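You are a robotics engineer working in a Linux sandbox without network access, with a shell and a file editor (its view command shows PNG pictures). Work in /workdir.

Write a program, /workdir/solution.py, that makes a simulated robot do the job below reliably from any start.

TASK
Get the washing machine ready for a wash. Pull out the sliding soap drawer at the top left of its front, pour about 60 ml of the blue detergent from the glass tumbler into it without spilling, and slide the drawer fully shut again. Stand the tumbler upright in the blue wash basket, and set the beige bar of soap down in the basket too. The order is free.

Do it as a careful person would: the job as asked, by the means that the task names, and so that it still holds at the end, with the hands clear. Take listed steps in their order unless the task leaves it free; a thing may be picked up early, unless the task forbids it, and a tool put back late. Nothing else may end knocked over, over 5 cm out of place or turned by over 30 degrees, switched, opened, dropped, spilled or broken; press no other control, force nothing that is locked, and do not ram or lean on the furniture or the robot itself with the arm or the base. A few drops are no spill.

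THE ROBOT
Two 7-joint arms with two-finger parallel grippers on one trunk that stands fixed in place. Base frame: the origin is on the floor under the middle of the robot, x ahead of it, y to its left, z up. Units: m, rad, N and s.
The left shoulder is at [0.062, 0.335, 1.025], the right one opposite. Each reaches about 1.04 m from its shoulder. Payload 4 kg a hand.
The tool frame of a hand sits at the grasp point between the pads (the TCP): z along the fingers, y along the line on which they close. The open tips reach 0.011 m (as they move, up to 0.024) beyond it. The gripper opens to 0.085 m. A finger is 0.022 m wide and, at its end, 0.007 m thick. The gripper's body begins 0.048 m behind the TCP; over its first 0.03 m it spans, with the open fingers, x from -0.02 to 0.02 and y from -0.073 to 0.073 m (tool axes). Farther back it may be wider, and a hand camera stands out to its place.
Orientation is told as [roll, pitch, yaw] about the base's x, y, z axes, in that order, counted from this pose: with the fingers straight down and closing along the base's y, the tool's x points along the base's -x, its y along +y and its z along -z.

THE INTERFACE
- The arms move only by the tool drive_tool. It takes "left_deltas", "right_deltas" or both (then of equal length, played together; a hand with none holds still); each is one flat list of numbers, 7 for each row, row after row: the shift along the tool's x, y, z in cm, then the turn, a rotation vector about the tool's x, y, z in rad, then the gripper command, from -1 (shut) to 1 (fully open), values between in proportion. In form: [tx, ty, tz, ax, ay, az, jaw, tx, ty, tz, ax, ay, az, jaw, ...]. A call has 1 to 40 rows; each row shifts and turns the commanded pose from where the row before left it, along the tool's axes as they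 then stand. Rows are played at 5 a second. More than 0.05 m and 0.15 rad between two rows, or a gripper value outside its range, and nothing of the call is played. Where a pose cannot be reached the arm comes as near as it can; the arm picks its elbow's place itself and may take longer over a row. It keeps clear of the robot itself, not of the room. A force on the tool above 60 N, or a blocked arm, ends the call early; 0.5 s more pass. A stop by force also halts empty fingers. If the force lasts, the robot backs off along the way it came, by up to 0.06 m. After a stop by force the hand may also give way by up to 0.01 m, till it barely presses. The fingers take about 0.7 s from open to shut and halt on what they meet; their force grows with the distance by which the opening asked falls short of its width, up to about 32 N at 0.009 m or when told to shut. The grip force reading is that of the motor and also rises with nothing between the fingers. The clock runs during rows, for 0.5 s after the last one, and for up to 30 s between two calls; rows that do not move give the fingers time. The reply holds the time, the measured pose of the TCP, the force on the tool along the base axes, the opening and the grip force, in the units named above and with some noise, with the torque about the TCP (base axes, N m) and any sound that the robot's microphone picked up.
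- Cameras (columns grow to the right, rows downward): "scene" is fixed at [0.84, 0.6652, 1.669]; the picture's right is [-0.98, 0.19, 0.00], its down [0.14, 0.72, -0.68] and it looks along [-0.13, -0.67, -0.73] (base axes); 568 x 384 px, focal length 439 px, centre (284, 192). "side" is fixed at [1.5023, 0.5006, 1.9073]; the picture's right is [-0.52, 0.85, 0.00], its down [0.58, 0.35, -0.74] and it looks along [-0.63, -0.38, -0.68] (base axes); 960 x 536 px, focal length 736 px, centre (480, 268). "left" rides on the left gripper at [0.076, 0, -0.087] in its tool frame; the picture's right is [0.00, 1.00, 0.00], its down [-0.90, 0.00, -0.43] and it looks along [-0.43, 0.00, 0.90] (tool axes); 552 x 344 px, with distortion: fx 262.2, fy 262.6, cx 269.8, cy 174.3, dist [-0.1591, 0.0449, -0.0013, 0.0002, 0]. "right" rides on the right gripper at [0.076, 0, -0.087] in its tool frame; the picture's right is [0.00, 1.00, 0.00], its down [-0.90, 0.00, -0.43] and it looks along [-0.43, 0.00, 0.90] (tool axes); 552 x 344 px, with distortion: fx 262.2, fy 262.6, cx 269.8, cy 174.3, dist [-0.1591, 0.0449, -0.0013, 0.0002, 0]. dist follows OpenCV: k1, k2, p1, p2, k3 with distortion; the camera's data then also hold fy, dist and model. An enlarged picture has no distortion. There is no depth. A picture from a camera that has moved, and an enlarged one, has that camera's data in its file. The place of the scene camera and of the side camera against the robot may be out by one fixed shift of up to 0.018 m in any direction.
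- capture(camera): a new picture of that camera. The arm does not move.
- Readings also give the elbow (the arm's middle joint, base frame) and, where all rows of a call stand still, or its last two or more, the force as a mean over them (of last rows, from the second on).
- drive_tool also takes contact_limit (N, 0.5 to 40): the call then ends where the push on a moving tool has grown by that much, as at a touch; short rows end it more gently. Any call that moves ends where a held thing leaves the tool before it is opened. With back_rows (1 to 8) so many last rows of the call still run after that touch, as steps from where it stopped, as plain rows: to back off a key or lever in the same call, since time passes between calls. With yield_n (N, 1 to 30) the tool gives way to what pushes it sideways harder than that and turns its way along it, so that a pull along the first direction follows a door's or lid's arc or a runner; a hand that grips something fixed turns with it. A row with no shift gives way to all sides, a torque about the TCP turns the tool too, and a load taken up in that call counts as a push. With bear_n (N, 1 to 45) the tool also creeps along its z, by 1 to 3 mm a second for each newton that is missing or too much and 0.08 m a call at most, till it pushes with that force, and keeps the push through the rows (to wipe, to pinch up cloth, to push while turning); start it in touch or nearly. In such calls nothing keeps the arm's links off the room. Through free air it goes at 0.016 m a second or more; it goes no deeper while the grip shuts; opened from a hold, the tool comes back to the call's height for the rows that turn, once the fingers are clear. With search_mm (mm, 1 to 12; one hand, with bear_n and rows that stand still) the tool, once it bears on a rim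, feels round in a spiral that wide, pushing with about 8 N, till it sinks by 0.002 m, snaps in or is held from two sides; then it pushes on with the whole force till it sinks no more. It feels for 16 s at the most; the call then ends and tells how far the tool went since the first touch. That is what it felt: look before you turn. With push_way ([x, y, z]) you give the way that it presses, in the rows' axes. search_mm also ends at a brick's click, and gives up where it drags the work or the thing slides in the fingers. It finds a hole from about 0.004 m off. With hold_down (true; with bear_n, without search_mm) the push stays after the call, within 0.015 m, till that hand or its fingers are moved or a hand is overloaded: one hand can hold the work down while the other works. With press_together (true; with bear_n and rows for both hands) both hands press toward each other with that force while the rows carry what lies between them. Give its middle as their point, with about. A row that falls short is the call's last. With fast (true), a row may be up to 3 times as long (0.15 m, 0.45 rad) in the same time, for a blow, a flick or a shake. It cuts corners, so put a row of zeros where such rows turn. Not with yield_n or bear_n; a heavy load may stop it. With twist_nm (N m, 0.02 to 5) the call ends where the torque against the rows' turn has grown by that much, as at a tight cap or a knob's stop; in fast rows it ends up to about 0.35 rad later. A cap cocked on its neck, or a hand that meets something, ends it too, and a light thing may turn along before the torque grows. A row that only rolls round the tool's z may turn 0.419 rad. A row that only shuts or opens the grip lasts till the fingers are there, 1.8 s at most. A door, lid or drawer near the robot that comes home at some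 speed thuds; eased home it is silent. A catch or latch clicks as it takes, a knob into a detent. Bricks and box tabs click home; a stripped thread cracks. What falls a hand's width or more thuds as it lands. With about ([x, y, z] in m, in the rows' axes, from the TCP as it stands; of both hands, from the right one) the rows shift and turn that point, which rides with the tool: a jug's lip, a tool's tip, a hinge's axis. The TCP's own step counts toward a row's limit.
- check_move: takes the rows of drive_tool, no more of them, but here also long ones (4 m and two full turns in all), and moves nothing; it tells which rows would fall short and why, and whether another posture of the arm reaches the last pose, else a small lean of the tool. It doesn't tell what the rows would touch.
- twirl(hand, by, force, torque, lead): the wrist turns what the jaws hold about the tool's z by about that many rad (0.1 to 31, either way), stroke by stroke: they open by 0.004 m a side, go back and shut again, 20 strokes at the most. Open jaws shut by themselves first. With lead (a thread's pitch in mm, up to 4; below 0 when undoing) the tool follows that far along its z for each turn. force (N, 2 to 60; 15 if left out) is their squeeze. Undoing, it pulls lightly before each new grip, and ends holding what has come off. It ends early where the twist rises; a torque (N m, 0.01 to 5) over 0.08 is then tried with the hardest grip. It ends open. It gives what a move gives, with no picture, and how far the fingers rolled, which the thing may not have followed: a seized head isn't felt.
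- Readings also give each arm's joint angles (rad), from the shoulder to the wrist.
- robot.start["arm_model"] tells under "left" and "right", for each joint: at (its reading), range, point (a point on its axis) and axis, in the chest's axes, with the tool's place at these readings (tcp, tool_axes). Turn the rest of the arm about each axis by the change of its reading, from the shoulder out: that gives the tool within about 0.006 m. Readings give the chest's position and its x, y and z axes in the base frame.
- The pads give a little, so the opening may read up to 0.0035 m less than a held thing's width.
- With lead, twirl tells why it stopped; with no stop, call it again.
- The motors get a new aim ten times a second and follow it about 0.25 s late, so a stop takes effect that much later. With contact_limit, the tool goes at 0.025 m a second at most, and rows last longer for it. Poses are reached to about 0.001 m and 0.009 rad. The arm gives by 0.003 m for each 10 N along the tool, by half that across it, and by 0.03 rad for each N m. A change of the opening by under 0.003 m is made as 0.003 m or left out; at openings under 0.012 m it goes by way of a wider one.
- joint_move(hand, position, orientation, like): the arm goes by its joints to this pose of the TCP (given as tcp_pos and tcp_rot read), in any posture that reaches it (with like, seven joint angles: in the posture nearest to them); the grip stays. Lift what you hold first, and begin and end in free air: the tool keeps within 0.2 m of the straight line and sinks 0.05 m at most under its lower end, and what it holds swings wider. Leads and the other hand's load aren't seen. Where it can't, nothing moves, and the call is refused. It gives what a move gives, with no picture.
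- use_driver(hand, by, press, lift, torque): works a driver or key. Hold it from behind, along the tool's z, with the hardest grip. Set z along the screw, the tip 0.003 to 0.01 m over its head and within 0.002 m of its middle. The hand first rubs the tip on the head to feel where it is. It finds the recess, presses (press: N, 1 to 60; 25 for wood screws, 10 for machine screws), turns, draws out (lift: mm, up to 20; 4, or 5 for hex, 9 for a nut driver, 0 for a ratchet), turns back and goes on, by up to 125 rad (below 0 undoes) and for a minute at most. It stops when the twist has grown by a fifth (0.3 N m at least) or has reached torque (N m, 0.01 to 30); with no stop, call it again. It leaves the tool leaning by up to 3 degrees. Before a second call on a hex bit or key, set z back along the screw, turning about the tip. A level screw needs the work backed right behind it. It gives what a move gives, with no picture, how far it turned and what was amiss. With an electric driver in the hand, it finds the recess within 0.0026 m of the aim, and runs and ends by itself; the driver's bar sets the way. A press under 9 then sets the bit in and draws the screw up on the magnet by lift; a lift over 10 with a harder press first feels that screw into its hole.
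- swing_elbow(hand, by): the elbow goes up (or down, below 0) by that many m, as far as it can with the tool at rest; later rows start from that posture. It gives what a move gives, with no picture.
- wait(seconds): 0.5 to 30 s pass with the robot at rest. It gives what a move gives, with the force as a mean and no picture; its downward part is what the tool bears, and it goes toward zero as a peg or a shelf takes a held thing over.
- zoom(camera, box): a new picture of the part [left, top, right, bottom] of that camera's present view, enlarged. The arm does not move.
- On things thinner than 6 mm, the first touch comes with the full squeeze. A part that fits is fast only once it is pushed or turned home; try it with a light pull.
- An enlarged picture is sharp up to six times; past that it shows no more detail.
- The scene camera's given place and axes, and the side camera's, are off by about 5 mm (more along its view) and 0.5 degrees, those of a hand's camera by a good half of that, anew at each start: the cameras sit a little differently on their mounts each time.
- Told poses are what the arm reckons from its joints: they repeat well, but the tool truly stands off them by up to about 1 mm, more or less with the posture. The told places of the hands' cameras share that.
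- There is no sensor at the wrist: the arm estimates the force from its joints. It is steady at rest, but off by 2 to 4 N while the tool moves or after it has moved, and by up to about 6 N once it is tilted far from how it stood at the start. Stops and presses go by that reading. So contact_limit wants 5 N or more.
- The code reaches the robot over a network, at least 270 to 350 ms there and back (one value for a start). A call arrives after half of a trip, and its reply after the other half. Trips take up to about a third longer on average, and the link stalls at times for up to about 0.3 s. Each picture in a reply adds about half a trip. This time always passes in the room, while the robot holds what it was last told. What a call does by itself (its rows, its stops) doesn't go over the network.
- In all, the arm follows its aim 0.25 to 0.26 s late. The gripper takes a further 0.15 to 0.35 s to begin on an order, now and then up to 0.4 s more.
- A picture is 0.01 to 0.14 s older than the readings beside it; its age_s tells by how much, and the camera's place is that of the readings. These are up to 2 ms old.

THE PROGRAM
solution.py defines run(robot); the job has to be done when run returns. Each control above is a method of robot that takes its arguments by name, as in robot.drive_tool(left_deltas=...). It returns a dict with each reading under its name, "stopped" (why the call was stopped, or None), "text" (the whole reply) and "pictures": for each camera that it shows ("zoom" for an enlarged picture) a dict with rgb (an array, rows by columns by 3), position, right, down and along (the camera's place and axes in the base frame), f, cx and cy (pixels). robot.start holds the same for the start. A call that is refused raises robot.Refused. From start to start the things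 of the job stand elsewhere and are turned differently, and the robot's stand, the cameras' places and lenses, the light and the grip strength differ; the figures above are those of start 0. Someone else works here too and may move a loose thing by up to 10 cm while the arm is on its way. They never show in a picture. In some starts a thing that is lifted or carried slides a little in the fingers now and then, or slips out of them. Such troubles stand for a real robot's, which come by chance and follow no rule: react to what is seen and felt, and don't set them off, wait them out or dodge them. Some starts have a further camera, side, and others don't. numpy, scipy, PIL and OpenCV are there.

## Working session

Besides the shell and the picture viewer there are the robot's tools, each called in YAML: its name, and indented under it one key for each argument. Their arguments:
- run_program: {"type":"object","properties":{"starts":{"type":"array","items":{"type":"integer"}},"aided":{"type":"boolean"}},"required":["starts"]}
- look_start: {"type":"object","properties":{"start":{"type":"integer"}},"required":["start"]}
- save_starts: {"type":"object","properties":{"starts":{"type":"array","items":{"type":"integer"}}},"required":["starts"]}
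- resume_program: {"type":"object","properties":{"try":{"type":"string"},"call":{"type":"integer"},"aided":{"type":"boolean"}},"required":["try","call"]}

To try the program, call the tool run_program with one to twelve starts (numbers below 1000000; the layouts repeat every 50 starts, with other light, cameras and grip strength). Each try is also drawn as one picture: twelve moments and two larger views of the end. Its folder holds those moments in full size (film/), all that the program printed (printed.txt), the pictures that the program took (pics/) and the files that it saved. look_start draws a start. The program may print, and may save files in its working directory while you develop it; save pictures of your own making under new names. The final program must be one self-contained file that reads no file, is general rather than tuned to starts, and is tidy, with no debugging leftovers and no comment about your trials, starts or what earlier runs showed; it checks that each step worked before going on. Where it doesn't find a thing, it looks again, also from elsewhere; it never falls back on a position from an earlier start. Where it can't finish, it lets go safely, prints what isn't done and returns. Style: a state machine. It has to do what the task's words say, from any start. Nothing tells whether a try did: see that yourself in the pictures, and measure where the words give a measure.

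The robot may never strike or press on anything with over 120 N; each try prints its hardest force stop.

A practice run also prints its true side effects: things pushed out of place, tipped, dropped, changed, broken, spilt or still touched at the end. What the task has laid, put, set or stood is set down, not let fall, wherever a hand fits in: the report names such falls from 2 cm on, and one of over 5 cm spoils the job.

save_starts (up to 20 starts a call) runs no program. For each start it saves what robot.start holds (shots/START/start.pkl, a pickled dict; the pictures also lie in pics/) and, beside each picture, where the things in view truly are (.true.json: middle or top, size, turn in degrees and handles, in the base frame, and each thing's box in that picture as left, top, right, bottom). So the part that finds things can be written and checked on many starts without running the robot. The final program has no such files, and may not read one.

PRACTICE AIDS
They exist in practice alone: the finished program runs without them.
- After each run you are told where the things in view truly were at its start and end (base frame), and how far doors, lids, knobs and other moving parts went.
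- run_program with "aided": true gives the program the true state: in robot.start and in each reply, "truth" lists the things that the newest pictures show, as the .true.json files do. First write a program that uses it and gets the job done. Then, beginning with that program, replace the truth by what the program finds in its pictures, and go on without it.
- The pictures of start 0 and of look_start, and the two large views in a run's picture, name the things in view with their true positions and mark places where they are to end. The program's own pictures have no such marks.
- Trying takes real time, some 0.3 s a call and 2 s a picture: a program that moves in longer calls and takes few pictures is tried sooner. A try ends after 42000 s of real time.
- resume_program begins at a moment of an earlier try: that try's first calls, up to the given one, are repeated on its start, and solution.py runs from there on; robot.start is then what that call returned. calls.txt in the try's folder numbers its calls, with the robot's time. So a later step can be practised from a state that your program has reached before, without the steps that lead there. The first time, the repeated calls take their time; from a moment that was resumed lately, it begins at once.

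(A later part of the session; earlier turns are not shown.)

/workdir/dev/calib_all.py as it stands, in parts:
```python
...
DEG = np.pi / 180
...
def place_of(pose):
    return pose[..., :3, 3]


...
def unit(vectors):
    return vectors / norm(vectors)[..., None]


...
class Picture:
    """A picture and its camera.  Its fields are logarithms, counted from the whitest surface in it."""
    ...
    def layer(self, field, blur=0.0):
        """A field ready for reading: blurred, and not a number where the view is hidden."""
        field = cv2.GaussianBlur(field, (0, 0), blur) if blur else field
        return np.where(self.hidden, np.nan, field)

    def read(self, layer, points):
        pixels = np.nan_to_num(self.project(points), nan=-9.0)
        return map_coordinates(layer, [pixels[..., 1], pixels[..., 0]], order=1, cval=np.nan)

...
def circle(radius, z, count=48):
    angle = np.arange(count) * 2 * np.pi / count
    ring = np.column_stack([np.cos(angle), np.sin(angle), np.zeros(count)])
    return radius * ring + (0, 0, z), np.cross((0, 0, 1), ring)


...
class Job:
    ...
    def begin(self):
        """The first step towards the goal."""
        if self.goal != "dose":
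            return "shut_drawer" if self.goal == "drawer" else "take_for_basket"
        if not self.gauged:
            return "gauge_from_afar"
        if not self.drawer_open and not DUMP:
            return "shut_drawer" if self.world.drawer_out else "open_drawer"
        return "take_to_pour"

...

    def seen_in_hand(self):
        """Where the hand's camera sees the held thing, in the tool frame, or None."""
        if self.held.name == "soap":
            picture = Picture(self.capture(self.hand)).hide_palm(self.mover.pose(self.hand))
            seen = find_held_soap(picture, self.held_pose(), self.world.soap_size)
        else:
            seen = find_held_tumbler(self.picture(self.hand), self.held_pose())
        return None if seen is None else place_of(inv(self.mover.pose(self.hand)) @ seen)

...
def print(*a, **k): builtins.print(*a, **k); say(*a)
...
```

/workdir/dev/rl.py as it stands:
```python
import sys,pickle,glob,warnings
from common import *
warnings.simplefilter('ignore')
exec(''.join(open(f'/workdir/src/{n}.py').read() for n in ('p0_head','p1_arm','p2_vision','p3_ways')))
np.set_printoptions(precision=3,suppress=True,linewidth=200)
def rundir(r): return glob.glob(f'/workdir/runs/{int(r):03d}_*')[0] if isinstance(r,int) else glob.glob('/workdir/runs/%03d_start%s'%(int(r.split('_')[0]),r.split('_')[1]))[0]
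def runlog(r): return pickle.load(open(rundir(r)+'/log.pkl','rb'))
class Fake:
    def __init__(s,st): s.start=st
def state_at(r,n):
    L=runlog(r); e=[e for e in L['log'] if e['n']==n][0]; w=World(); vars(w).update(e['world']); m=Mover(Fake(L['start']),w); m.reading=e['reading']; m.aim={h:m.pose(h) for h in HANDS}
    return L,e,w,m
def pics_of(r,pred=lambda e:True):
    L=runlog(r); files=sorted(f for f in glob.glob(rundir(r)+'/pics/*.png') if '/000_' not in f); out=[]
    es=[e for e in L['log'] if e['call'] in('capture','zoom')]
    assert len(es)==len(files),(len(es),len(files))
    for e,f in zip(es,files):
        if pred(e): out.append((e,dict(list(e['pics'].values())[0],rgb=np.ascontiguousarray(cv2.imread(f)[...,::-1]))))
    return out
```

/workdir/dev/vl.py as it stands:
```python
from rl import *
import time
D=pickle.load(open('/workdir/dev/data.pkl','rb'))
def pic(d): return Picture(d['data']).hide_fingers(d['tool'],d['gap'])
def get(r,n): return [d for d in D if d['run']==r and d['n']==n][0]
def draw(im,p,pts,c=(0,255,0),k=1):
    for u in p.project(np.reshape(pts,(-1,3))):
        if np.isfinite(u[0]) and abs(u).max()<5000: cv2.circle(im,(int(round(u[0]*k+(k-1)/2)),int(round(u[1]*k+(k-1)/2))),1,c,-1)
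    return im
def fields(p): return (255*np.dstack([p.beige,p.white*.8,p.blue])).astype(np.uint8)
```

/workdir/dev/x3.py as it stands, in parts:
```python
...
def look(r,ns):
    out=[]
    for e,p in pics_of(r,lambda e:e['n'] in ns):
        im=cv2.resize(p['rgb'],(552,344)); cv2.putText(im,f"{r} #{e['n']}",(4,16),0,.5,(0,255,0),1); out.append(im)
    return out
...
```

```bash
cd /workdir/dev; grep -E "tumbler \[|tumbler none" ../runs/028_start122/detail.txt ../runs/028_start125/detail.txt | cut -c12-130; python - <<'E'
from vl import *
out=[]
for r in ('28_122','28_125','28_124'):
    ps=pics_of(r); g=[(e,p) for e,p in ps if e['state']=='gauge' and 'seen_in_hand' not in e['stack']][:2]; n=g[0][0]['n']
    later=[(e,p) for e,p in ps if e['n']>n+1 and e['state']=='take_to_pour' and e['call']=='capture'][:3]
    for e,p in g+later[:1]+later[2:]:
        P=Picture(p); t=[x for x in runlog(r)['log'] if x['n']==g[1][0]['n']+1][0]['world']['tumbler']
        pools=np.array([circle(0.014,z,8)[0] for z in (0.008,0.013,0.018,0.028,0.038)])
        v=P.read(P.layer(P.light,1),place_of(t)+pools)
        print(r,e['n'],e['call'],'elev %.0f'%(np.arcsin(unit(place_of(P.pose)-place_of(t)-[0,0,.09])[2])/DEG),np.sort(v,1)[:,5].round(2),v.max(1).round(2))
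        im=cv2.resize(p['rgb'],(480,300)); cv2.putText(im,f"{r} #{e['n']}",(4,16),0,.5,(0,255,0),1); out.append(im)
cv2.imwrite('a.png',np.vstack([np.hstack(out[i:i+4]) for i in (0,4)])[...,::-1])
E
```

```text
_start122/detail.txt:   #13 tumbler [0.878 0.11 ] 0 moved 0 [ 0.82  0.    0.36  1.54 -2.75]
_start122/detail.txt:   #39 tumbler [0.877 0.111] 0 moved 2 [0.61 0.   0.5 ]
_start122/detail.txt:   #40 tumbler [0.876 0.111] 0 moved 0 [0.6  0.   0.63]
_start122/detail.txt:   #43 tumbler [0.878 0.11 ] 0 moved 1 [0.59 0.01 0.  ]
_start122/detail.txt:   #45 tumbler [0.876 0.111] 0 moved 1 [0.61 0.   0.37]
_start122/detail.txt:   #75 tumbler [ 0.72  -0.034] 0 moved 2 [ 0.66  0.   -0.62]
_start122/detail.txt:   #79 tumbler [ 0.72  -0.033] 0 moved 1 [ 0.64  0.   -0.25]
_start122/detail.txt:   #81 tumbler [ 0.72  -0.033] 0 moved 0 [ 0.53  0.   -0.5 ]
_start122/detail.txt:   #83 tumbler [ 0.72  -0.033] 0 moved 0 [ 0.54  0.   -0.75]
_start125/detail.txt:   #12 tumbler [0.884 0.142] 0 moved 0 [ 0.85  0.    0.34  1.79 -7.12]
_start125/detail.txt:   #36 tumbler [0.885 0.141] 0 moved 1 [ 0.63  0.   -2.25]
_start125/detail.txt:   #37 tumbler [0.885 0.141] 0 moved 0 [ 0.62  0.   -2.12]
_start125/detail.txt:   #40 tumbler [0.887 0.14 ] 0 moved 2 [ 0.57  0.   -2.62]
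_start125/detail.txt:   #42 tumbler [0.885 0.141] 0 moved 2 [ 0.6   0.26 -1.88]
_start125/detail.txt:   #72 tumbler [ 0.737 -0.018] 0 moved 2 [ 0.79  0.   -4.25]
_start125/detail.txt:   #76 tumbler [ 0.736 -0.018] 0 moved 1 [ 0.7   0.   -4.12]
_start125/detail.txt:   #78 tumbler [ 0.736 -0.018] 0 moved 1 [ 0.52  0.   -2.75]
_start125/detail.txt:   #80 tumbler [ 0.736 -0.018] 0 moved 1 [ 0.54  0.   -3.38]
28_122 75 capture elev 43 [-0.84 -0.85 -0.85 -0.86 -0.55] [-0.75 -0.78 -0.79 -0.81 -0.12]
28_122 76 zoom elev 43 [-0.87 -0.86 -0.86 -0.89 -0.49] [-0.81 -0.81 -0.81 -0.85 -0.11]
28_122 79 capture elev 42 [-0.85 -0.85 -0.85 -0.85 -0.49] [-0.8  -0.8  -0.81 -0.77 -0.12]
28_122 83 capture elev 37 [-0.87 -0.86 -0.86 -0.88 -0.29] [-0.85 -0.84 -0.83 -0.84 -0.11]
28_125 72 capture elev 42 [-1.05 -1.05 -1.02 -1.01 -0.38] [-0.98 -0.99 -1.01 -0.84 -0.15]
28_125 73 zoom elev 42 [-1.02 -1.   -0.99 -0.99 -0.38] [-0.98 -0.97 -0.97 -0.92 -0.08]
28_125 76 capture elev 42 [-1.04 -1.06 -1.06 -1.04 -0.48] [-1.01 -1.01 -1.01 -0.94 -0.12]
28_125 80 capture elev 37 [-1.11 -1.09 -1.09 -1.07 -1.07] [-1.08 -1.06 -1.03 -1.05 -0.16]
28_124 76 capture elev 43 [-1.12 -1.12 -1.13 -1.1  -0.61] [-1.06 -1.07 -1.07 -0.94 -0.03]
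28_124 77 zoom elev 43 [-1.13 -1.13 -1.12 -1.12 -0.33] [-1.06 -1.07 -1.06 -1.1  -0.02]
28_124 80 capture elev 42 [-1.11 -1.11 -1.13 -1.13 -0.87] [-1.08 -1.08 -1.07 -1.09 -0.14]
28_124 84 capture elev 37 [-1.13 -1.12 -1.15 -1.14 -1.14] [-1.11 -1.1  -1.09 -1.13 -0.03]
```

View /workdir/dev/a.png

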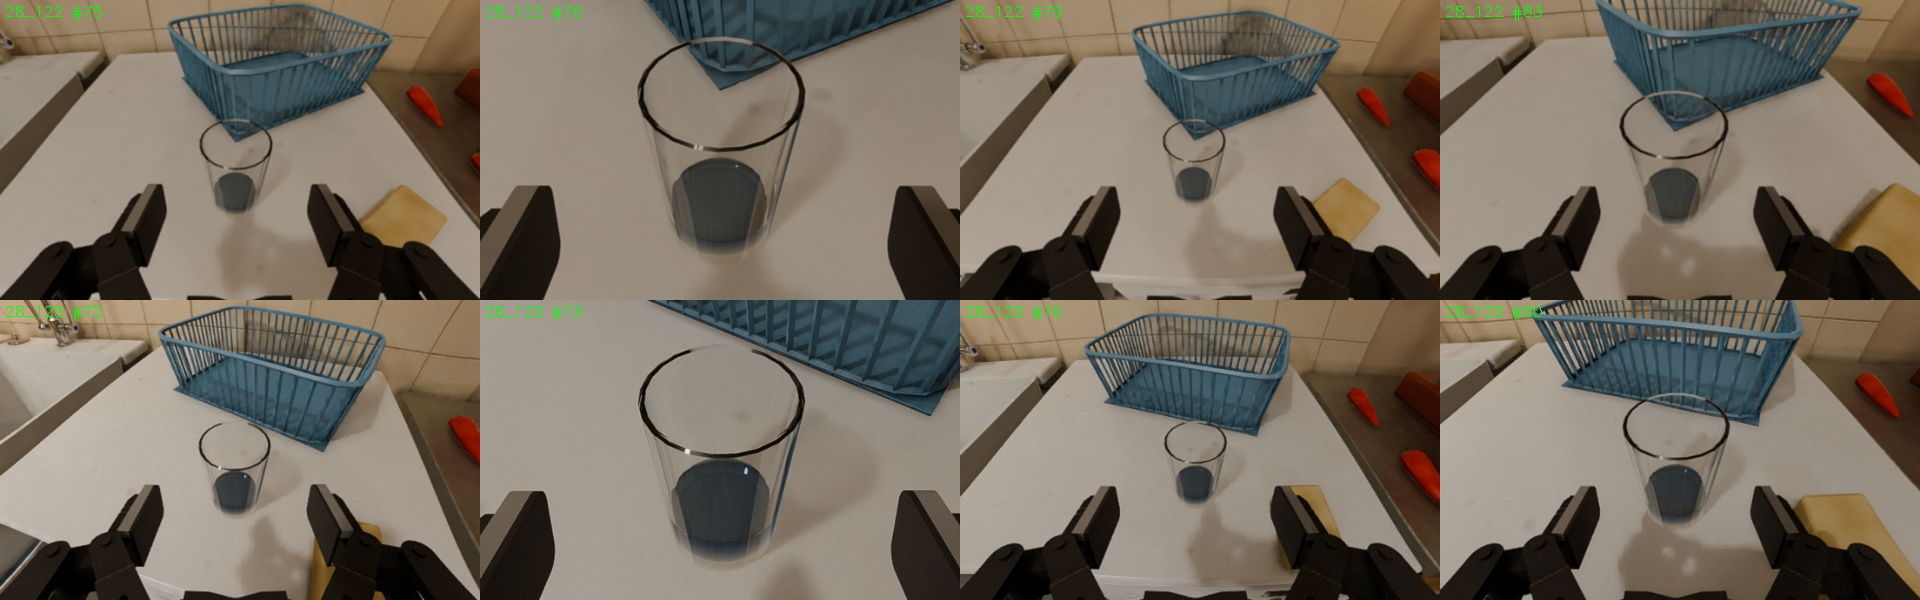

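```bash
cd /workdir && ls && wc -l src/*.py solution.py && grep -n "def find_tumbler" -A 95 src/p2_vision.py
```

```text
__pycache__
build.sh
dev
pics
runs
shots
solution.py
src
start0
   156 src/p0_head.py
   459 src/p1_arm.py
   464 src/p2_vision.py
   322 src/p3_ways.py
   605 src/p4_job.py
    70 src/p9_dev.py
  1995 solution.py
  4071 total
396:def find_tumbler(picture, world, enlarge):
397-    """The upright tumbler by its rim, seen from well above, over a dark pool of detergent.
398-
399-    enlarge(picture, points) gives a closer look where a pool shows plainly and its rim does not.
400-    """
401-    light = picture.layer(picture.light, 1)
402-    pools = np.array([circle(0.014, z - TUMBLER_HEIGHT, 8)[0] for z in (0.018, 0.028, 0.038, 0.048)])
403-    surroundings = circle(0.055, 0.03 - TUMBLER_HEIGHT, 12)[0]
404-
405-    def likely(rims):
406-        dark = picture.read(light, place_of(rims)[:, None, None] + pools) < -0.5
407-        return (unit(place_of(picture.pose) - place_of(rims))[:, 2] > 0.42) & (dark.mean(2).max(1) > 0.7)
408-
409-    def pool_contrast(rims):
410-        pool = np.nan_to_num(picture.read(light, place_of(rims)[:, None, None] + pools)).max(2).min(1)
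411-        around = np.nan_to_num(picture.read(light, place_of(rims)[:, None] + surroundings), nan=-2)
412-        return np.percentile(around, 35, axis=1) - pool
413-
414-    anywhere = on_the_top(world, 0.0025, 0.02) @ shift(z=TUMBLER_HEIGHT)
415-    anywhere = anywhere[likely(anywhere)]
416-    near = anywhere[:0]
417-    if world.tumbler is not None:
418-        near = anywhere[norm((place_of(anywhere) - place_of(world.tumbler))[:, :2]) < 0.015]
419-    for rims in filter(len, (near, anywhere)):
420-        (rim, score), contrast = fit_rim(picture, rims), pool_contrast(rims)
421-        if score < 0.45 and (contrast.max() > 0.9 or score > 0.07):
422-            guess = rims[contrast.argmax()] if contrast.max() > 0.9 else rim
423-            rims = rims[norm(place_of(rims) - place_of(guess)) < 0.06]
424-            DEBUG_first = score
425-            outlines = apply(rims @ shift(z=-TUMBLER_HEIGHT), tumbler_outline()).reshape(-1, 3)
426-            rim, score = fit_rim(enlarge(picture, outlines), rims)
427-            DEBUG[-1] = np.r_[DEBUG[-1], DEBUG_first, contrast.max()]
428-        height = rim[2, 3] - TUMBLER_HEIGHT - world.ground(rim)
429-        DEBUG[-1] = np.r_[DEBUG[-1], 1000 * height]
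430-        if score > 0.3 and abs(height) < 0.02 and likely(rim[None])[0]:
431-            return shift(*place_of(rim)[:2], world.ground(rim))
432-    return None
433-
434-
435-def find_level(picture, tumbler):
436-    """The height of the detergent over the tumbler's foot, by the far edge of its surface under the rim."""
437-    o = options(x=np.arange(-4, 5) * 0.0015, y=np.arange(-4, 5) * 0.0015)
438-    rim, score = fit_rim(picture, tumbler @ shift(o.x, o.y, TUMBLER_HEIGHT))
439-    if score < 0.3:
440-        return None
441-    rim = planar(*place_of(rim)[:2], bearing(place_of(picture.pose), place_of(rim)), place_of(rim)[2])
442-    for point in apply(rim, circle(RIM_RADIUS, 0.0, 96)[0]):
443-        picture.hide(point + lattice(*[(-0.0014, 0.0014)] * 3))
444-    points, tangents = circle(1.0, 0.0, 120)
445-    far = points[:, 0] > 0.25
446-    levels = np.arange(TUMBLER_FLOOR, TUMBLER_HEIGHT - 0.006, 0.0002)
447-    edges = inner_radius(levels)[:, None, None] * points[far] + place_of(shift(z=levels - TUMBLER_HEIGHT))[:, None]
448-    inside, outside = sides(picture, picture.layer(picture.light, 1.0), rim, (edges, tangents[far]), 0.0008)
449-    scores = known_mean(np.tanh((outside - inside) / 0.6), least=0.6)
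450-    top = (scores > 0.7 * scores.max()) & (np.abs(levels - levels[scores.argmax()]) < 0.003)
451-    DEBUG.append((rim, score, levels, scores))
452-    return np.average(levels[top], weights=scores[top]) if scores.max() > 0.25 else None
453-
454-
455-def find_held_tumbler(picture, tumbler):
456-    """The tumbler between the fingers: where it is thought to be, or else slid from there."""
457-    for x, z in ((np.arange(-2, 3), np.arange(-3, 4)), (np.arange(-7, 8), np.arange(-12, 5))):
458-        o = options(x=x * 0.002, y=(-0.002, 0, 0.002), z=z * 0.002)
459-        rim, score = fit_rim(picture, tumbler @ shift(o.x, o.y, o.z + TUMBLER_HEIGHT))
460-        if score > 0.3:
461-            return rim @ shift(z=-TUMBLER_HEIGHT)
462-    return None
463-
464-DEBUG=[]
```

```bash
cd /workdir && cat src/p4_job.py
```

```text
# --------------------------------------------------------------------------- the job

class Job:
    """The state machine.  Each state is a method that gives the name of the next state."""

    GOALS = {"soap": "the soap is not in the basket",
             "dose": "the dose of detergent is not in the drawer",
             "drawer": "the drawer is not shut",
             "tumbler": "the tumbler does not stand in the basket"}
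    THINGS = ("basket", "soap", "tumbler")
    NEEDS = {"soap": {"soap", "basket"}, "dose": {"tumbler", "basket"}, "drawer": set(),
             "tumbler": {"tumbler", "basket"}}
    # The goals in their order, each with the number of troubles after which it is passed over.
    ORDER = (("soap", 3), ("dose", 8), ("drawer", 5), ("soap", 6), ("tumbler", 6))
    PATIENCE = 9        # troubles with one goal after which the job is given up
    MOVED = 0.012       # a thing that is found this far from its place needs a new plan

    def __init__(self, robot):
        self.robot, self.world = robot, World()
        self.mover = Mover(robot, self.world)
        self.ways = Ways(self.mover, self.world)
        first = {camera: self.masked(camera, data) for camera, data in robot.start["pictures"].items()}
        self.camera = inv(self.mover.pose("left")) @ first["left"].pose     # in the tool frame
        self.overviews = list(first.values())
        self.hand = None        # the hand that is away from its rest
        self.held = None        # the thing in that hand, and how it is held
        self.way_out = []       # poses through which that hand gets clear
        self.lost, self.stowed = set(self.THINGS), set()
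        self.vain_views = []    # places from which a search saw nothing
        self.surveyed = self.handle_felt = self.drawer_open = False
        self.full_ml = self.left_ml = None
        self.gauged, self.pours = True, 0
        self.firm_tilt = None   # the tilt of the last pour, if the tumbler sat firm through it
        self.goal, self.troubles = "survey", Counter()

    def run(self):
        state = "choose"
        while state != "end":
            try:
                state = getattr(self, state)()
            except (Trouble, self.robot.Refused) as trouble:
                print(f"{state}: {trouble}")
                self.troubles[self.goal] += 1
                state = "recover" if self.troubles[self.goal] < self.PATIENCE else "give_up"
        for goal, lack in self.GOALS.items():
            if not self.reached(goal):
                print("Not done:", lack)

    def reached(self, goal):
        if goal == "dose":
            return self.full_ml is not None and self.full_ml - self.left_ml > DOSE_ML - DOSE_SLACK_ML
        return not self.world.drawer_out if goal == "drawer" else goal in self.stowed

    # ---- states: finding the way

    def choose(self):
        """Take up the first goal that is neither reached nor given up."""
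        if not self.surveyed:
            return "survey" if self.troubles["survey"] < 5 else "give_up"
        for self.goal, patience in self.ORDER:
            if not self.reached(self.goal) and self.troubles[self.goal] < patience:
                return "find_things" if self.lost else "begin"
        self.goal = "finish"
        return "finish"

    def begin(self):
        """The first step towards the goal."""
        if self.goal != "dose":
            return "shut_drawer" if self.goal == "drawer" else "take_for_basket"
        if not self.gauged:
            return "gauge_from_afar"
        if not self.drawer_open:
            return "shut_drawer" if self.world.drawer_out else "open_drawer"
        return "take_to_pour"

    def survey(self):
        """Find the machine from afar, and take the arms aside."""
        if not self.place_machine():
            tries = self.troubles["survey"] + 1
            for hand in HANDS:
                self.mover.drive(hand, self.mover.aim[hand] @ turn("z", 0.7 * tries * (-1) ** tries))
                self.overviews.append(self.picture(hand))
            raise Trouble("the machine is not to be seen")
        for hand in HANDS:
            if hand not in self.mover.rest:
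                plan = self.mover.plan(*self.ways.rest(hand), hand_spheres(FULL_GAP), (hand,))
                self.mover.travel(hand, plan.way)
                self.mover.rest[hand] = plan.way[-1]
        self.overviews += [self.picture(camera) for camera in self.robot.start["pictures"] if camera not in HANDS]
        self.place_machine()
        return "measure_machine"

    def place_machine(self):
        rough = find_machine_roughly(self.overviews)
        self.world.machine = self.world.machine if rough is None else rough
        return self.world.machine is not None

    def measure_machine(self):
        """Look down on the edges of the machine's top."""
        front = apply(self.world.machine, lattice((-0.02, 0.25), np.add(TOP_Y, (-0.03, 0.03)), [TOP]))
        for picture in self.search(front, (0.45, 0.38), (85, 78), from_x=0.05):
            machine = find_machine(picture, self.world.machine)
            if machine is not None:
                self.world.machine, self.surveyed = machine, True
                return "choose"
            self.overviews.append(picture)
        raise Trouble("the edges of the machine's top are not to be seen")

    def find_things(self):
        """Look for what has no known place, from here and then from elsewhere."""
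        top = apply(self.world.machine, lattice((0.08, 0.3, 0.52), (-0.43, -0.19, 0.07), [TOP + 0.05]))
        here = [self.picture(self.hand)] if self.hand else []
        for picture in itertools.chain(here, self.search(top, (0.55, 0.45), (60, 50, 70))):
            for name in self.THINGS:
                if name in self.lost and place_of(picture.pose)[2] > TOP + 0.2:
                    self.find(name, picture)
            if not self.lost:
                return "choose"
        if self.lost & self.NEEDS[self.goal]:
            raise Trouble("not to be found: " + ", ".join(sorted(self.lost)))
        return "choose" if self.reached(self.goal) else "begin"

    def finish(self):
        self.park()
        return "end"

    def recover(self):
        """Put down what is held, get clear, and have the things looked for anew."""
        if self.held:
            self.get_clear()
            try:
                self.put_aside()
            except NoWay:
                self.lower_till_it_stands()
        self.let_go()
        self.lost |= set(self.THINGS) - self.stowed
        return "choose"

    def give_up(self):
        """Lower a held thing onto the machine till it stands, let go and leave."""
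        for step in (self.lower_till_it_stands, self.let_go, self.park):
            try:
                step()
            except (Trouble, self.robot.Refused) as trouble:
                print(f"give_up: {trouble}")
        return "end"

    # ---- states: soap and tumbler into the basket

    def take_for_basket(self):
        try:
            self.take(self.goal, lambda: self.ways.basket_move(self.goal), BASKET_HEIGHT + 0.025)
        except NoWay:
            return "bring_nearer"
        return "stow"

    def bring_nearer(self):
        """Move a thing that no hand can take where it has to go to a handier place on the top."""
        name = "soap" if self.goal == "soap" else "tumbler"
        self.troubles[self.goal] += 1
        self.take(name, lambda: self.ways.mere_pick_up(name), 0.025)
        self.put_aside()
        return "choose"

    def stow(self):
        """Set the held thing down in the basket, and see that it is there."""
        name, hand, stepped_back = self.held.name, self.hand, False
        drop_off = self.ways.soap_drop_off if name == "soap" else self.ways.tumbler_drop_off
        for slack in 0.004 * np.arange(1, 6):       # each view reads a little differently, so ask less each time
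            over, down = self.plan_carry(*drop_off(hand, self.held.grip)).keys
            self.carry(over)
            slid, moved = self.check_grip(), self.glimpse_basket(self.picture(hand))
            if moved is None and not stepped_back:
                stepped_back = self.step_back_from_basket()
            elif slid < slack and (moved or 0) < slack + 0.004:
                break
        else:
            raise Trouble("the basket or the held thing keeps moving")
        self.way_out = [over]
        self.set_down(down)
        self.way_out.insert(0, shift(z=0.02) @ self.mover.aim[hand])
        self.get_clear()
        self.look_again(name)
        if name not in self.stowed:
            raise Trouble(f"the {name} is not in the basket")
        return "choose"

    def glimpse_basket(self, picture):
        """Find the basket past the held thing; gives how far it has moved, or None where it does not show."""
        return self.find("basket", picture.hide(apply(self.held_pose(), self.held.outline)), glimpse=True)

    def step_back_from_basket(self):
        around = apply(self.world.basket, lattice((-0.2, 0.2), (-0.16, 0.16), [BASKET_HEIGHT]))
        for picture in self.search(around, (0.4, 0.33), (55, 45, 65)):
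            if self.glimpse_basket(picture) is not None:
                return True
        self.lost.add("basket")
        raise Trouble("the basket is not where it was")

    # ---- states: the drawer

    def open_drawer(self):
        """Feel for the handle, pinch it and pull."""
        keys, cost, o = self.ways.drawer_pull()
        plan = self.mover.plan(keys, cost, behind_the_tips(hand_spheres(HANDLE_GAP)), skip=("drawer",))
        self.go(plan, HANDLE_GAP if self.handle_felt else 0.0)
        before, grip, pulled, off, clear = inv(self.world.machine) @ plan.keys[1:]
        self.way_out = [plan.keys[1], plan.keys[0]]
        self.reach(before)
        if not self.handle_felt:
            if not self.push_handle(before, 0.018, 6):
                raise Trouble("the finger tips did not meet the handle")
            self.world.machine, self.handle_felt = self.world.machine @ shift(self.tips_x()), True
            self.reach(before)
            self.mover.set_gap(self.hand, HANDLE_GAP)
        if self.reach(grip, contact_limit=10):
            raise Trouble("the fingers met something before the handle")
        if abs(self.mover.set_gap(self.hand, 0.0) - HANDLE_HEIGHT) > 0.012:
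            raise Trouble("the fingers missed the handle")
        self.world.drawer_out = o.out[plan.index]
        self.way_out = [self.world.machine @ off, self.world.machine @ clear]
        self.reach(pulled, speed=0.05)
        if self.mover.gap(self.hand) < HANDLE_HEIGHT / 2:
            raise Trouble("the handle slipped from the fingers")
        self.drawer_open = True
        self.mover.set_gap(self.hand, HANDLE_GAP)
        self.get_clear()
        return "choose"

    def shut_drawer(self):
        """Ease the drawer home with the finger tips, till it clicks or stops where it stood at first."""
        keys, cost, _ = self.ways.drawer_push()
        plan = self.mover.plan(keys, cost, behind_the_tips(hand_spheres(0.0)), skip=("drawer",))
        self.go(plan, 0.0)
        before = inv(self.world.machine) @ plan.keys[1]
        self.way_out, self.drawer_open = [plan.keys[1], plan.keys[0]], False
        self.reach(before)
        self.mover.sounds = ""
        for beyond, force in ((0.012, 18), (0.02, 28), (0.035, 40)):
            self.push_handle(before, beyond, force)
            if "click" in self.mover.sounds and self.tips_x() > -0.003:
                break
        if not -0.003 < self.tips_x() < 0.008:
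            raise Trouble("the drawer does not go home")
        self.world.drawer_out = 0.0
        self.way_out = list(plan.keys[3:])
        self.get_clear()
        return "choose"

    def push_handle(self, tool, beyond, force):
        """Push along the drawer's run, the last bit slowly; gives whether the force was felt."""
        return any(self.reach(with_tips_at(x, tool, 0.0), speed=speed, contact_limit=force)
                   for x, speed in ((-0.015, 0.025), (beyond, 0.008)) if x > self.tips_x())

    def tips_x(self):
        return tips_x(inv(self.world.machine) @ self.mover.pose(self.hand), 0.0)

    def reach(self, pose, **how):
        """Drive to a pose in the machine's frame."""
        return self.mover.drive(self.hand, self.world.machine @ pose, **how)

    # ---- states: pouring

    def take_to_pour(self):
        tilt = 79 * DEG if self.full_ml is None else self.tilt()
        try:
            self.take("tumbler", lambda: self.ways.pour_move(tilt), 0.025)
        except NoWay:
            return "gauge_from_afar" if self.full_ml is None else "bring_nearer"
        return "pour"

    def tilt(self):
        """The tilt that leaves a dose less than there was; more, step by step, where pours keep falling short."""
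        lag = 0.0 if self.firm_tilt is None else self.firm_tilt - tilt_to_keep(self.left_ml)
        return tilt_to_keep(self.full_ml - DOSE_ML) + np.clip(lag, 0, min(self.pours ** 2, 15) * DEG)

    def has_slid(self):
        """Whether the tumbler has been seen to slide, or its taper has changed the opening of the fingers."""
        return self.held.slid > 0 or abs(self.mover.gap(self.hand) - self.held.gap) > 0.001

    def check_pouring_grip(self):
        """A tumbler that has slid far hangs too askew to measure a dose by its tilt."""
        self.check_grip()
        if self.held.slid > self.MOVED:
            raise Trouble("the tumbler has slid in the fingers")

    def pour(self):
        """Tilt the tumbler about its lip, let it run till it stops, and right it again."""
        tilt, brim = self.tilt(), tilt_to_keep(self.left_ml, 0.0)
        dry = max(min(brim, tilt) - 10 * DEG, 0.0)
        keys, cost, o = self.ways.pour_from_here(self.hand, self.held.grip, tilt)
        plan = self.plan_carry(keys, cost)

        def tilted(first, last):
            angles = np.linspace(first, last, int(abs(last - first) / (4 * DEG)) + 2)[1:]
            return self.ways.pouring(o.heading[plan.index], o.azimuth[plan.index], angles) @ self.held.grip

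        self.carry(plan.keys[0])
        self.check_pouring_grip()
        self.way_out = list(tilted(dry, 0.0))
        self.carry(tilted(0.0, dry), spin=15 * DEG)
        self.check_pouring_grip()
        tilt -= SLID_LEAN * self.has_slid()
        self.gauged, self.way_out = False, list(tilted(tilt, 0.0))
        for first, last in itertools.pairwise(np.linspace(dry, tilt, 4)):
            self.carry(tilted(first, last), spin=5 * DEG)
            self.check_grip()
        self.mover.wait(9)
        self.check_grip()
        self.pours, self.firm_tilt = self.pours + 1, None if self.has_slid() else tilt
        self.carry(tilted(tilt, dry), spin=12 * DEG)
        self.mover.wait(1)
        self.carry(tilted(dry, 0.0), spin=20 * DEG)
        self.way_out = []
        return "gauge"

    def gauge(self):
        """Stand the tumbler on the machine and read what is left in it."""
        self.put_aside()
        self.read_level(self.picture(self.hand))
        if not self.reached("dose"):
            self.troubles["dose"] += 1
        return "choose"

    def gauge_from_afar(self):
        axis = apply(self.world.tumbler, lattice([0], [0], (0, TUMBLER_HEIGHT)))
        if not any(map(self.read_level, self.search(axis, (0.25, 0.3), (40, 34, 46)))):
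            raise Trouble("the level of the detergent is not to be seen")
        return "choose"

    def read_level(self, picture):
        """Find the tumbler in a picture and its level in an enlarged one; gives whether both show."""
        level = None
        if self.find("tumbler", picture) is not None:
            close_up = self.enlarge(picture, apply(self.world.tumbler, tumbler_outline()))
            level = find_level(close_up, self.world.tumbler)
        self.gauged = level is not None
        if self.gauged:
            self.left_ml = volume_ml(level)
            self.full_ml = self.full_ml or self.left_ml
            print(f"{self.left_ml:.0f} ml in the tumbler, {self.full_ml - self.left_ml:.0f} ml poured")
        return self.gauged

    # ---- looking

    def capture(self, camera):
        return self.robot.capture(camera=camera)["pictures"][camera]

    def picture(self, camera):
        return self.masked(camera, self.capture(camera))

    def enlarge(self, picture, points):
        """An enlarged picture of points that the working hand's camera has in its present picture."""
        reply = self.robot.zoom(camera=self.hand, box=picture.box_round(points, 0.3))
        return self.masked(self.hand, reply["pictures"]["zoom"])

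    def masked(self, camera, data):
        picture = Picture(data)
        return picture.hide_fingers(self.mover.pose(camera), self.mover.gap(camera)) if camera in HANDS else picture

    def search(self, points, distances, elevations, from_x=-np.inf):
        """Pictures of the points from a few places (beyond an x of the machine), away from those tried in vain."""
        dip = -np.arcsin(self.held.grip[2, 2]) if self.held else None
        keys, cost, eyes, shows = self.ways.views(points, distances, elevations, self.camera, dip)
        cost[apply(inv(self.world.machine), eyes)[:, 0] < from_x] = np.inf
        wanted = np.ones(len(points))
        for _ in range(4):
            total = cost + 10 * np.average(~shows, axis=1, weights=wanted)
            total += sum(4 * shortfall(norm(eyes - eye), 0.35) for eye in self.vain_views)
            if self.held:
                plan = self.plan_carry(keys, total)
                self.carry(plan.keys)
            else:
                plan = self.mover.plan(keys, total, hand_spheres(FULL_GAP) + (0, 0, 0, 0.03, 0.03))
                self.go(plan, FULL_GAP)
            yield self.picture(self.hand)
            self.vain_views.append(eyes[plan.index])
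            wanted[shows[plan.index]] *= 0.25

    def find(self, name, picture, glimpse=False):
        """Put a thing where the picture shows it; gives how far it has moved, or None where it does not show."""
        world, before = self.world, getattr(self.world, name)
        if name == "basket":
            found = find_basket(picture, world, glimpse)
        elif name == "soap":
            found, world.soap_size = find_soap(picture, world)
        else:
            found = find_tumbler(picture, world, self.enlarge)
        if found is None:
            return None
        far, angle = (0.0, 0.0) if before is None else apart(before, found)
        moved = far + angle * {"basket": 0.15, "soap": 0.06, "tumbler": 0.0}[name]
        setattr(world, name, found)
        self.lost.discard(name)
        if name != "basket":
            self.stowed = self.stowed | {name} if world.in_basket(found) else self.stowed - {name}
        elif moved > self.MOVED:
            for inside in self.stowed:
                setattr(world, inside, found @ inv(before) @ getattr(world, inside))
        return moved

    def look_again(self, name, others=()):
        """Find a thing from where the hand is, and others if they show; gives whether any has been moved."""
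        for _ in range(2):
            picture = self.picture(self.hand)
            moved = self.find(name, picture)
            if moved is not None:
                shifts = [self.find(other, picture) or 0 for other in others]
                return moved > self.MOVED or max(shifts, default=0) > 2 * self.MOVED
        self.lost.add(name)
        raise Trouble(f"the {name} is not where it was")

    def seen_in_hand(self):
        """Where the hand's camera sees the held thing, in the tool frame, or None."""
        if self.held.name == "soap":
            picture = Picture(self.capture(self.hand)).hide_palm(self.mover.pose(self.hand))
            seen = find_held_soap(picture, self.held_pose(), self.world.soap_size)
        else:
            seen = find_held_tumbler(self.picture(self.hand), self.held_pose())
        return None if seen is None else place_of(inv(self.mover.pose(self.hand)) @ seen)

    def check_grip(self):
        """Allow for it where the held thing has slid in the fingers; gives by how much it has."""
        held, seen = self.held, self.seen_in_hand()
        if seen is None:
            return 0.0
        slide = (seen - held.seen) * (1, 0, 1)
        if norm(slide) < 0.004:
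            return 0.0
        held.seen, held.grip, held.slid = seen, held.grip @ shift(*-slide), held.slid + norm(slide)
        return norm(slide)

    # ---- handling

    def go(self, plan, gap):
        """Send the other hand to rest, and this one to the plan's first pose."""
        if self.hand != plan.hand:
            self.park()
        self.hand = plan.hand
        self.mover.travel(plan.hand, plan.way)
        if abs(self.mover.gap(plan.hand) - gap) > 0.003:
            self.mover.set_gap(plan.hand, gap)

    def park(self):
        if self.hand:
            way = self.mover.way_to(self.hand, self.mover.rest[self.hand])
            if way is None:
                raise Trouble("no clear way back to rest")
            self.mover.travel(self.hand, way)
            self.hand = None

    def get_clear(self):
        way, self.way_out = self.way_out, []
        if way and self.held:
            self.carry(way)
        elif way:
            self.mover.drive(self.hand, way, speed=0.1)

    def width(self, name):
        return self.world.soap_size[1] if name == "soap" else 2 * np.mean(TUMBLER_RADII)

    def plan_take(self, name, keys, cost):
        return self.mover.plan(keys, cost, hand_spheres(FULL_GAP, self.width(name)), skip=(name,))

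    def come_up_to(self, name, move):
        """Bring the open fingers up to a thing, looking on the way whether it is still there; gives the grip."""
        for _ in range(4):
            planned = getattr(self.world, name)
            plan = self.plan_take(name, *move())
            off, near, grip = inv(planned) @ plan.keys[:3]
            self.go(plan, FULL_GAP)
            if self.look_again(name, [other for other in self.THINGS if other not in self.stowed | {name}]):
                continue
            if self.goal == "dose" and self.full_ml is None and not self.read_level(self.picture(self.hand)):
                raise Trouble("the level of the detergent is not to be seen")
            for step in (near, blend(near, grip, [0.35])[0]):
                self.way_out = [getattr(self.world, name) @ key for key in (near, off)]
                self.mover.drive(self.hand, getattr(self.world, name) @ step, speed=0.08)
                if self.look_again(name):
                    break
            else:
                return grip
            self.get_clear()
        raise Trouble(f"the {name} keeps moving")

    def take(self, name, move, lift):
        """Grip a thing, the brittle soap gently, and lift it."""
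        grip, width = self.come_up_to(name, move), self.width(name)
        if self.mover.drive(self.hand, getattr(self.world, name) @ grip, contact_limit=9):
            raise Trouble(f"the fingers met something on their way round the {name}")
        gap = self.mover.set_gap(self.hand, width - SOAP_SQUEEZE if name == "soap" else 0.0)
        if self.mover.grip_force(self.hand) < 4.5:
            self.mover.set_gap(self.hand, width + 0.004)
            gap = self.mover.set_gap(self.hand, width - SOAP_SQUEEZE - 0.002)
        if abs(gap - width) > 0.009 or not self.mover.squeezes(self.hand):
            raise Trouble(f"the fingers missed the {name}")
        outline = soap_outline(self.world.soap_size) if name == "soap" else tumbler_outline()
        grip = turn("z", -np.arctan2(grip[1, 2], grip[0, 2])) @ grip       # a held thing heads as the fingers do
        self.held = SimpleNamespace(name=name, outline=outline, grip=grip, gap=gap, seen=place_of(inv(grip)), slid=0.0)
        seen = self.seen_in_hand()
        if seen is not None:
            if norm(np.cross(seen - self.held.seen, unit(seen - place_of(self.camera)))) > self.MOVED:
                self.held = None
                raise Trouble(f"the {name} does not sit well between the fingers")
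            self.held.seen = seen
        setattr(self.world, name, None)
        self.stowed.discard(name)
        stood, self.way_out = self.held_pose(), []
        for height, speed in ((0.015, 0.04), (lift, 0.08)):
            self.carry(shift(z=height) @ stood @ self.held.grip, speed=speed)
            if self.check_grip() > 0.01:
                self.set_down(stood @ self.held.grip)
                self.way_out = [self.mover.aim[self.hand] @ shift(z=-0.09)]
                raise Trouble(f"the {name} has slid in the fingers")

    def held_pose(self):
        return self.mover.pose(self.hand) @ inv(self.held.grip)

    def plan_carry(self, keys, cost):
        spheres = soap_spheres(self.world.soap_size) if self.held.name == "soap" else tumbler_spheres()
        return self.mover.plan(keys, cost, hand_spheres(self.open_gap(), self.held.gap), (self.hand,),
                               from_here=True, load=carried(spheres, inv(self.held.grip)))

    def open_gap(self):
        return min(self.held.gap + 0.022, FULL_GAP)

    def holding(self):
        return self.mover.gap(self.hand) > self.held.gap - 0.012 and self.mover.squeezes(self.hand)

    def carry(self, keys, speed=0.08, spin=0.4, **feel):
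        """Move the held thing, and notice where it leaves the fingers."""
        try:
            return self.mover.drive(self.hand, keys, speed, spin, **feel)
        finally:
            if not self.holding() or "left the tool" in (self.mover.reading["stopped"] or ""):
                self.mover.wait(1)
            if not self.holding():
                self.way_out = [shift(z=0.06) @ self.mover.aim[self.hand]]
                name, self.held = self.held.name, None
                raise Trouble(f"the {name} has slipped from the fingers")

    def set_down(self, tool):
        """Lower the held thing till it stands, and open the fingers.  One that has slid may hang askew."""
        name, doubt = self.held.name, min(self.held.slid, 0.01)
        above = shift(z=0.015 + doubt) @ tool
        if self.mover.aim[self.hand][2, 3] > above[2, 3] and self.carry(above, contact_limit=9):
            raise Trouble(f"the {name} or the hand met something on the way down")
        self.carry(shift(z=-0.004 - doubt) @ tool, speed=0.008, contact_limit=6)
        pose = self.held_pose()
        self.mover.set_gap(self.hand, self.open_gap())
        self.held = None
        self.world.stand(name, pose)

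    def lower_till_it_stands(self):
        """Bring a held thing down on the machine by feel alone."""
        if self.held:
            self.get_clear()
            over = self.ways.onto_the_top(self.held_pose()) @ self.held.grip
            self.carry(over, contact_limit=9)
            self.carry(shift(z=-0.2) @ over, speed=0.015, contact_limit=6)
            self.way_out = [self.mover.aim[self.hand] @ shift(z=-0.08)]

    def let_go(self):
        if self.hand:
            self.held = None
            self.mover.set_gap(self.hand, self.mover.gap(self.hand) + 0.03)
            self.get_clear()

    def way_aside(self):
        """Keys that set the held thing on the top, if possible where it can be taken on to the basket."""
        name, plans = self.held.name, []
        keys, cost = self.ways.set_aside(self.hand, self.held.grip)
        for _ in range(10):
            try:
                plans.append(self.plan_carry(keys, cost))
                self.world.stand(name, plans[-1].keys[-2] @ inv(self.held.grip))
                self.plan_take(name, *self.ways.basket_move(name))
                return plans[-1].keys
            except NoWay:
                if not plans:
                    raise
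                far, angle = apart(keys[:, -2], plans[-1].keys[-2])
                cost = cost + 10 * ((far < 0.07) & (angle < 35 * DEG))
            finally:
                setattr(self.world, name, None)
        return plans[0].keys

    def put_aside(self):
        """Stand the held thing on a free part of the machine's top."""
        for _ in range(3):
            self.check_grip()
            onto, high, over, down, off = self.way_aside()
            self.carry([onto, high, over])
            if not self.check_grip():
                break
        self.way_out = [over]
        self.set_down(down)
        self.way_out = [self.mover.aim[self.hand] @ shift(z=-0.06), off]
        self.get_clear()


def run(robot):
    Job(robot).run()
```

```bash
cd /workdir && cat src/p0_head.py && cat build.sh && ls dev runs | head -120
```

```text
"""Get the washing machine ready for a wash.

A state machine (class Job) finds the machine and the things on its top, sets the soap
down in the basket, pulls the soap drawer out, pours the dose into the main compartment,
gauges what is left in the tumbler, shuts the drawer and stands the tumbler in the basket.

Poses are 4 x 4 matrices in the base frame, often in batches.  The machine's frame lies
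on the floor under the middle of the shut handle's face: x into the machine, y to the left.
Loose things have their frame in the middle of their underside.
"""
import itertools
from collections import Counter
from types import SimpleNamespace

import cv2
import numpy as np
from scipy.ndimage import map_coordinates
from scipy.optimize import brentq
from scipy.spatial.transform import Rotation

HANDS = ("left", "right")
DEG = np.pi / 180

# The machine, in its own frame.
TOP = 0.85
TOP_X, TOP_Y = (0.024, 0.575), (-0.488, 0.110)
HANDLE_Z, HANDLE_HEIGHT = 0.7535, 0.024
DRAWER_TOP, DRAWER_BOX_X = 0.825, 0.049
MAIN_COMPARTMENT_Y = 0.042

# The loose things.
SOAP = (0.085, 0.055, 0.040)
BASKET_RIM, BASKET_BASE = (0.171, 0.131), (0.152, 0.113)    # half sizes
BASKET_HEIGHT, BASKET_FLOOR, BASKET_CORNER, BASKET_TUBE = 0.114, 0.004, 0.05, 0.005
TUMBLER_HEIGHT, TUMBLER_FLOOR, TUMBLER_WALL = 0.09, 0.006, 0.002
TUMBLER_RADII = (0.026, 0.0325)                             # outside, at foot and rim
RIM_RADIUS = 0.0308                                         # of the dark ring as which the rim shows

DOSE_ML, DOSE_SLACK_ML = 60.0, 5.0
ML_PER_M3 = 0.835e6     # the tumbler holds less than the space that the detergent seems to fill
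LIP_HEAD = 0.0028       # detergent stops running while it still stands this far over the lip
SLID_LEAN = 3 * DEG     # a tumbler that has slid a little between the fingers leans this much towards its lip

# The hand.
FULL_GAP = 0.085
HANDLE_GAP = 0.055      # the opening with which the fingers go round the handle
SOAP_SQUEEZE = 0.0055   # shutting this far under the soap's width holds it and does not crack it
WRIST_TO_TCP = 0.3095
ROW_S = 0.2


class Trouble(Exception):
    """A step did not work; the state machine decides how to go on."""


class NoWay(Trouble):
    """No motion of the arms does the step as things stand."""


# --------------------------------------------------------------------------- geometry

def shift(x=0.0, y=0.0, z=0.0):
    x, y, z = np.broadcast_arrays(x, y, z)
    pose = np.tile(np.eye(4), x.shape + (1, 1))
    pose[..., 0, 3], pose[..., 1, 3], pose[..., 2, 3] = x, y, z
    return pose


def turn(axis, angle):
    angle = np.asarray(angle, float)
    i, j = {"x": (1, 2), "y": (2, 0), "z": (0, 1)}[axis]
    pose = np.tile(np.eye(4), angle.shape + (1, 1))
    pose[..., i, i] = pose[..., j, j] = np.cos(angle)
    pose[..., j, i], pose[..., i, j] = np.sin(angle), -np.sin(angle)
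    return pose


def planar(x, y, yaw=0.0, z=0.0):
    return shift(x, y, z) @ turn("z", yaw)


def pointing(heading, dip):
    """Tool turn with the fingers along a heading, dipped below level, the camera on top."""
    level = np.array([[0, 0, 1, 0], [0, -1, 0, 0], [1, 0, 0, 0], [0, 0, 0, 1.0]])
    return turn("z", heading) @ turn("y", dip) @ level


def inv(pose):
    return np.linalg.inv(pose)


def place_of(pose):
    return pose[..., :3, 3]


def yaw_of(pose):
    return np.arctan2(pose[..., 1, 0], pose[..., 0, 0])


def bearing(origin, target):
    return np.arctan2(target[..., 1] - origin[..., 1], target[..., 0] - origin[..., 0])


def apply(pose, points):
    """Points (..., n, 3) carried by poses (..., 4, 4)."""
    return np.asarray(points) @ np.swapaxes(pose[..., :3, :3], -1, -2) + pose[..., None, :3, 3]


def norm(vectors):
    return np.linalg.norm(vectors, axis=-1)


def unit(vectors):
    return vectors / norm(vectors)[..., None]


def wrap(angle):
    return (angle + np.pi) % (2 * np.pi) - np.pi


def rotvec(matrix):
    flat = Rotation.from_matrix(matrix.reshape(-1, 3, 3)).as_rotvec()
    return flat.reshape(matrix.shape[:-1])


def apart(a, b):
    """Distance and angle between poses."""
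    cos = ((a[..., :3, :3] * b[..., :3, :3]).sum((-1, -2)) - 1) / 2
    return norm(place_of(a) - place_of(b)), np.arccos(np.clip(cos, -1, 1))


def blend(a, b, shares):
    """Poses (..., len(shares), 4, 4) on the straight way from a to b."""
    shares = np.asarray(shares)[:, None]
    spin = rotvec(np.swapaxes(a[..., :3, :3], -1, -2) @ b[..., :3, :3])[..., None, :] * shares
    way = shift(z=np.zeros(spin.shape[:-1]))
    part = Rotation.from_rotvec(spin.reshape(-1, 3)).as_matrix().reshape(spin.shape + (3,))
    way[..., :3, :3] = a[..., None, :3, :3] @ part
    way[..., :3, 3] = place_of(a)[..., None, :] + (place_of(b) - place_of(a))[..., None, :] * shares
    return way


def sequence(*poses):
    """Key poses (n, k, 4, 4) from k batches of poses."""
    return np.stack(np.broadcast_arrays(*(np.reshape(p, (-1, 4, 4)) for p in poses)), axis=1)


def options(**choices):
    """Every combination of the given choices, as arrays by name."""
    mesh = np.meshgrid(*choices.values(), indexing="ij")
    return SimpleNamespace(**{name: m.ravel() for name, m in zip(choices, mesh)})


def shortfall(value, wanted):
    return np.clip(1 - value / wanted, 0, None) ** 2

#!/bin/bash
cd /workdir/src
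case $1 in
 dev) cat p0_head.py p1_arm.py p2_vision.py p3_ways.py p4_job.py p9_dev.py > ../solution.py;;
 final) cat p0_head.py p1_arm.py p2_vision.py p3_ways.py p4_job.py | grep -v DEBUG > ../solution.py;;
esac
python -m py_compile ../solution.py && wc -l ../solution.py
dev:
__pycache__
a.png
b.png
cache.py
cache2.py
calib_025.py
calib_026.py
calib_all.py
calib_rest.py
common.py
d1.py
data.pkl
e1.py
e2.py
e3.py
e4.py
e5.py
ed.py
final_020.py
final_024.py
g1.py
h0.py
h1.py
h1_0.pkl
h1_1.pkl
h2.py
h3.py
h4.py
h5.py
h6.py
h7.py
held.pkl
held_soap.pkl
hh.sh
kin0.py
lib0.py
libx.py
m1.py
m2.py
m3.py
m4.py
m5.py
m6.py
meas.py
mk.sh
mock.py
o.txt
o1.txt
o2.txt
p1.txt
p2.txt
p4_old.txt
par.sh
plantest.py
pours.pkl
pt.sh
rl.py
s1.py
s2.py
s3.py
s4.py
s5.py
sh0.py
sh1.py
sh2.py
shore.pkl
src_018
src_020
src_024
survey.py
t1.py
t1_0.pkl
t1_1.pkl
t2.py
v0.py
v1.py
v10.py
v2.py
v3.py
v4.py
v5.py
v6.py
v7.py
v8.py
v9.py
vl.py
x1.py
x2.py
x3.py
x4.py

runs:
004_start0
005_start0
006_start0
007_start0
008_start0
009_start0
010_start2
011_start2
012_start1
012_start31
012_start48
012_start7
013_start1
013_start31
013_start48
013_start7
014_start1
014_start48
014_start7
015_start50
015_start53
015_start55
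015_start64
015_start81
015_start98
016_start51
016_start56
```

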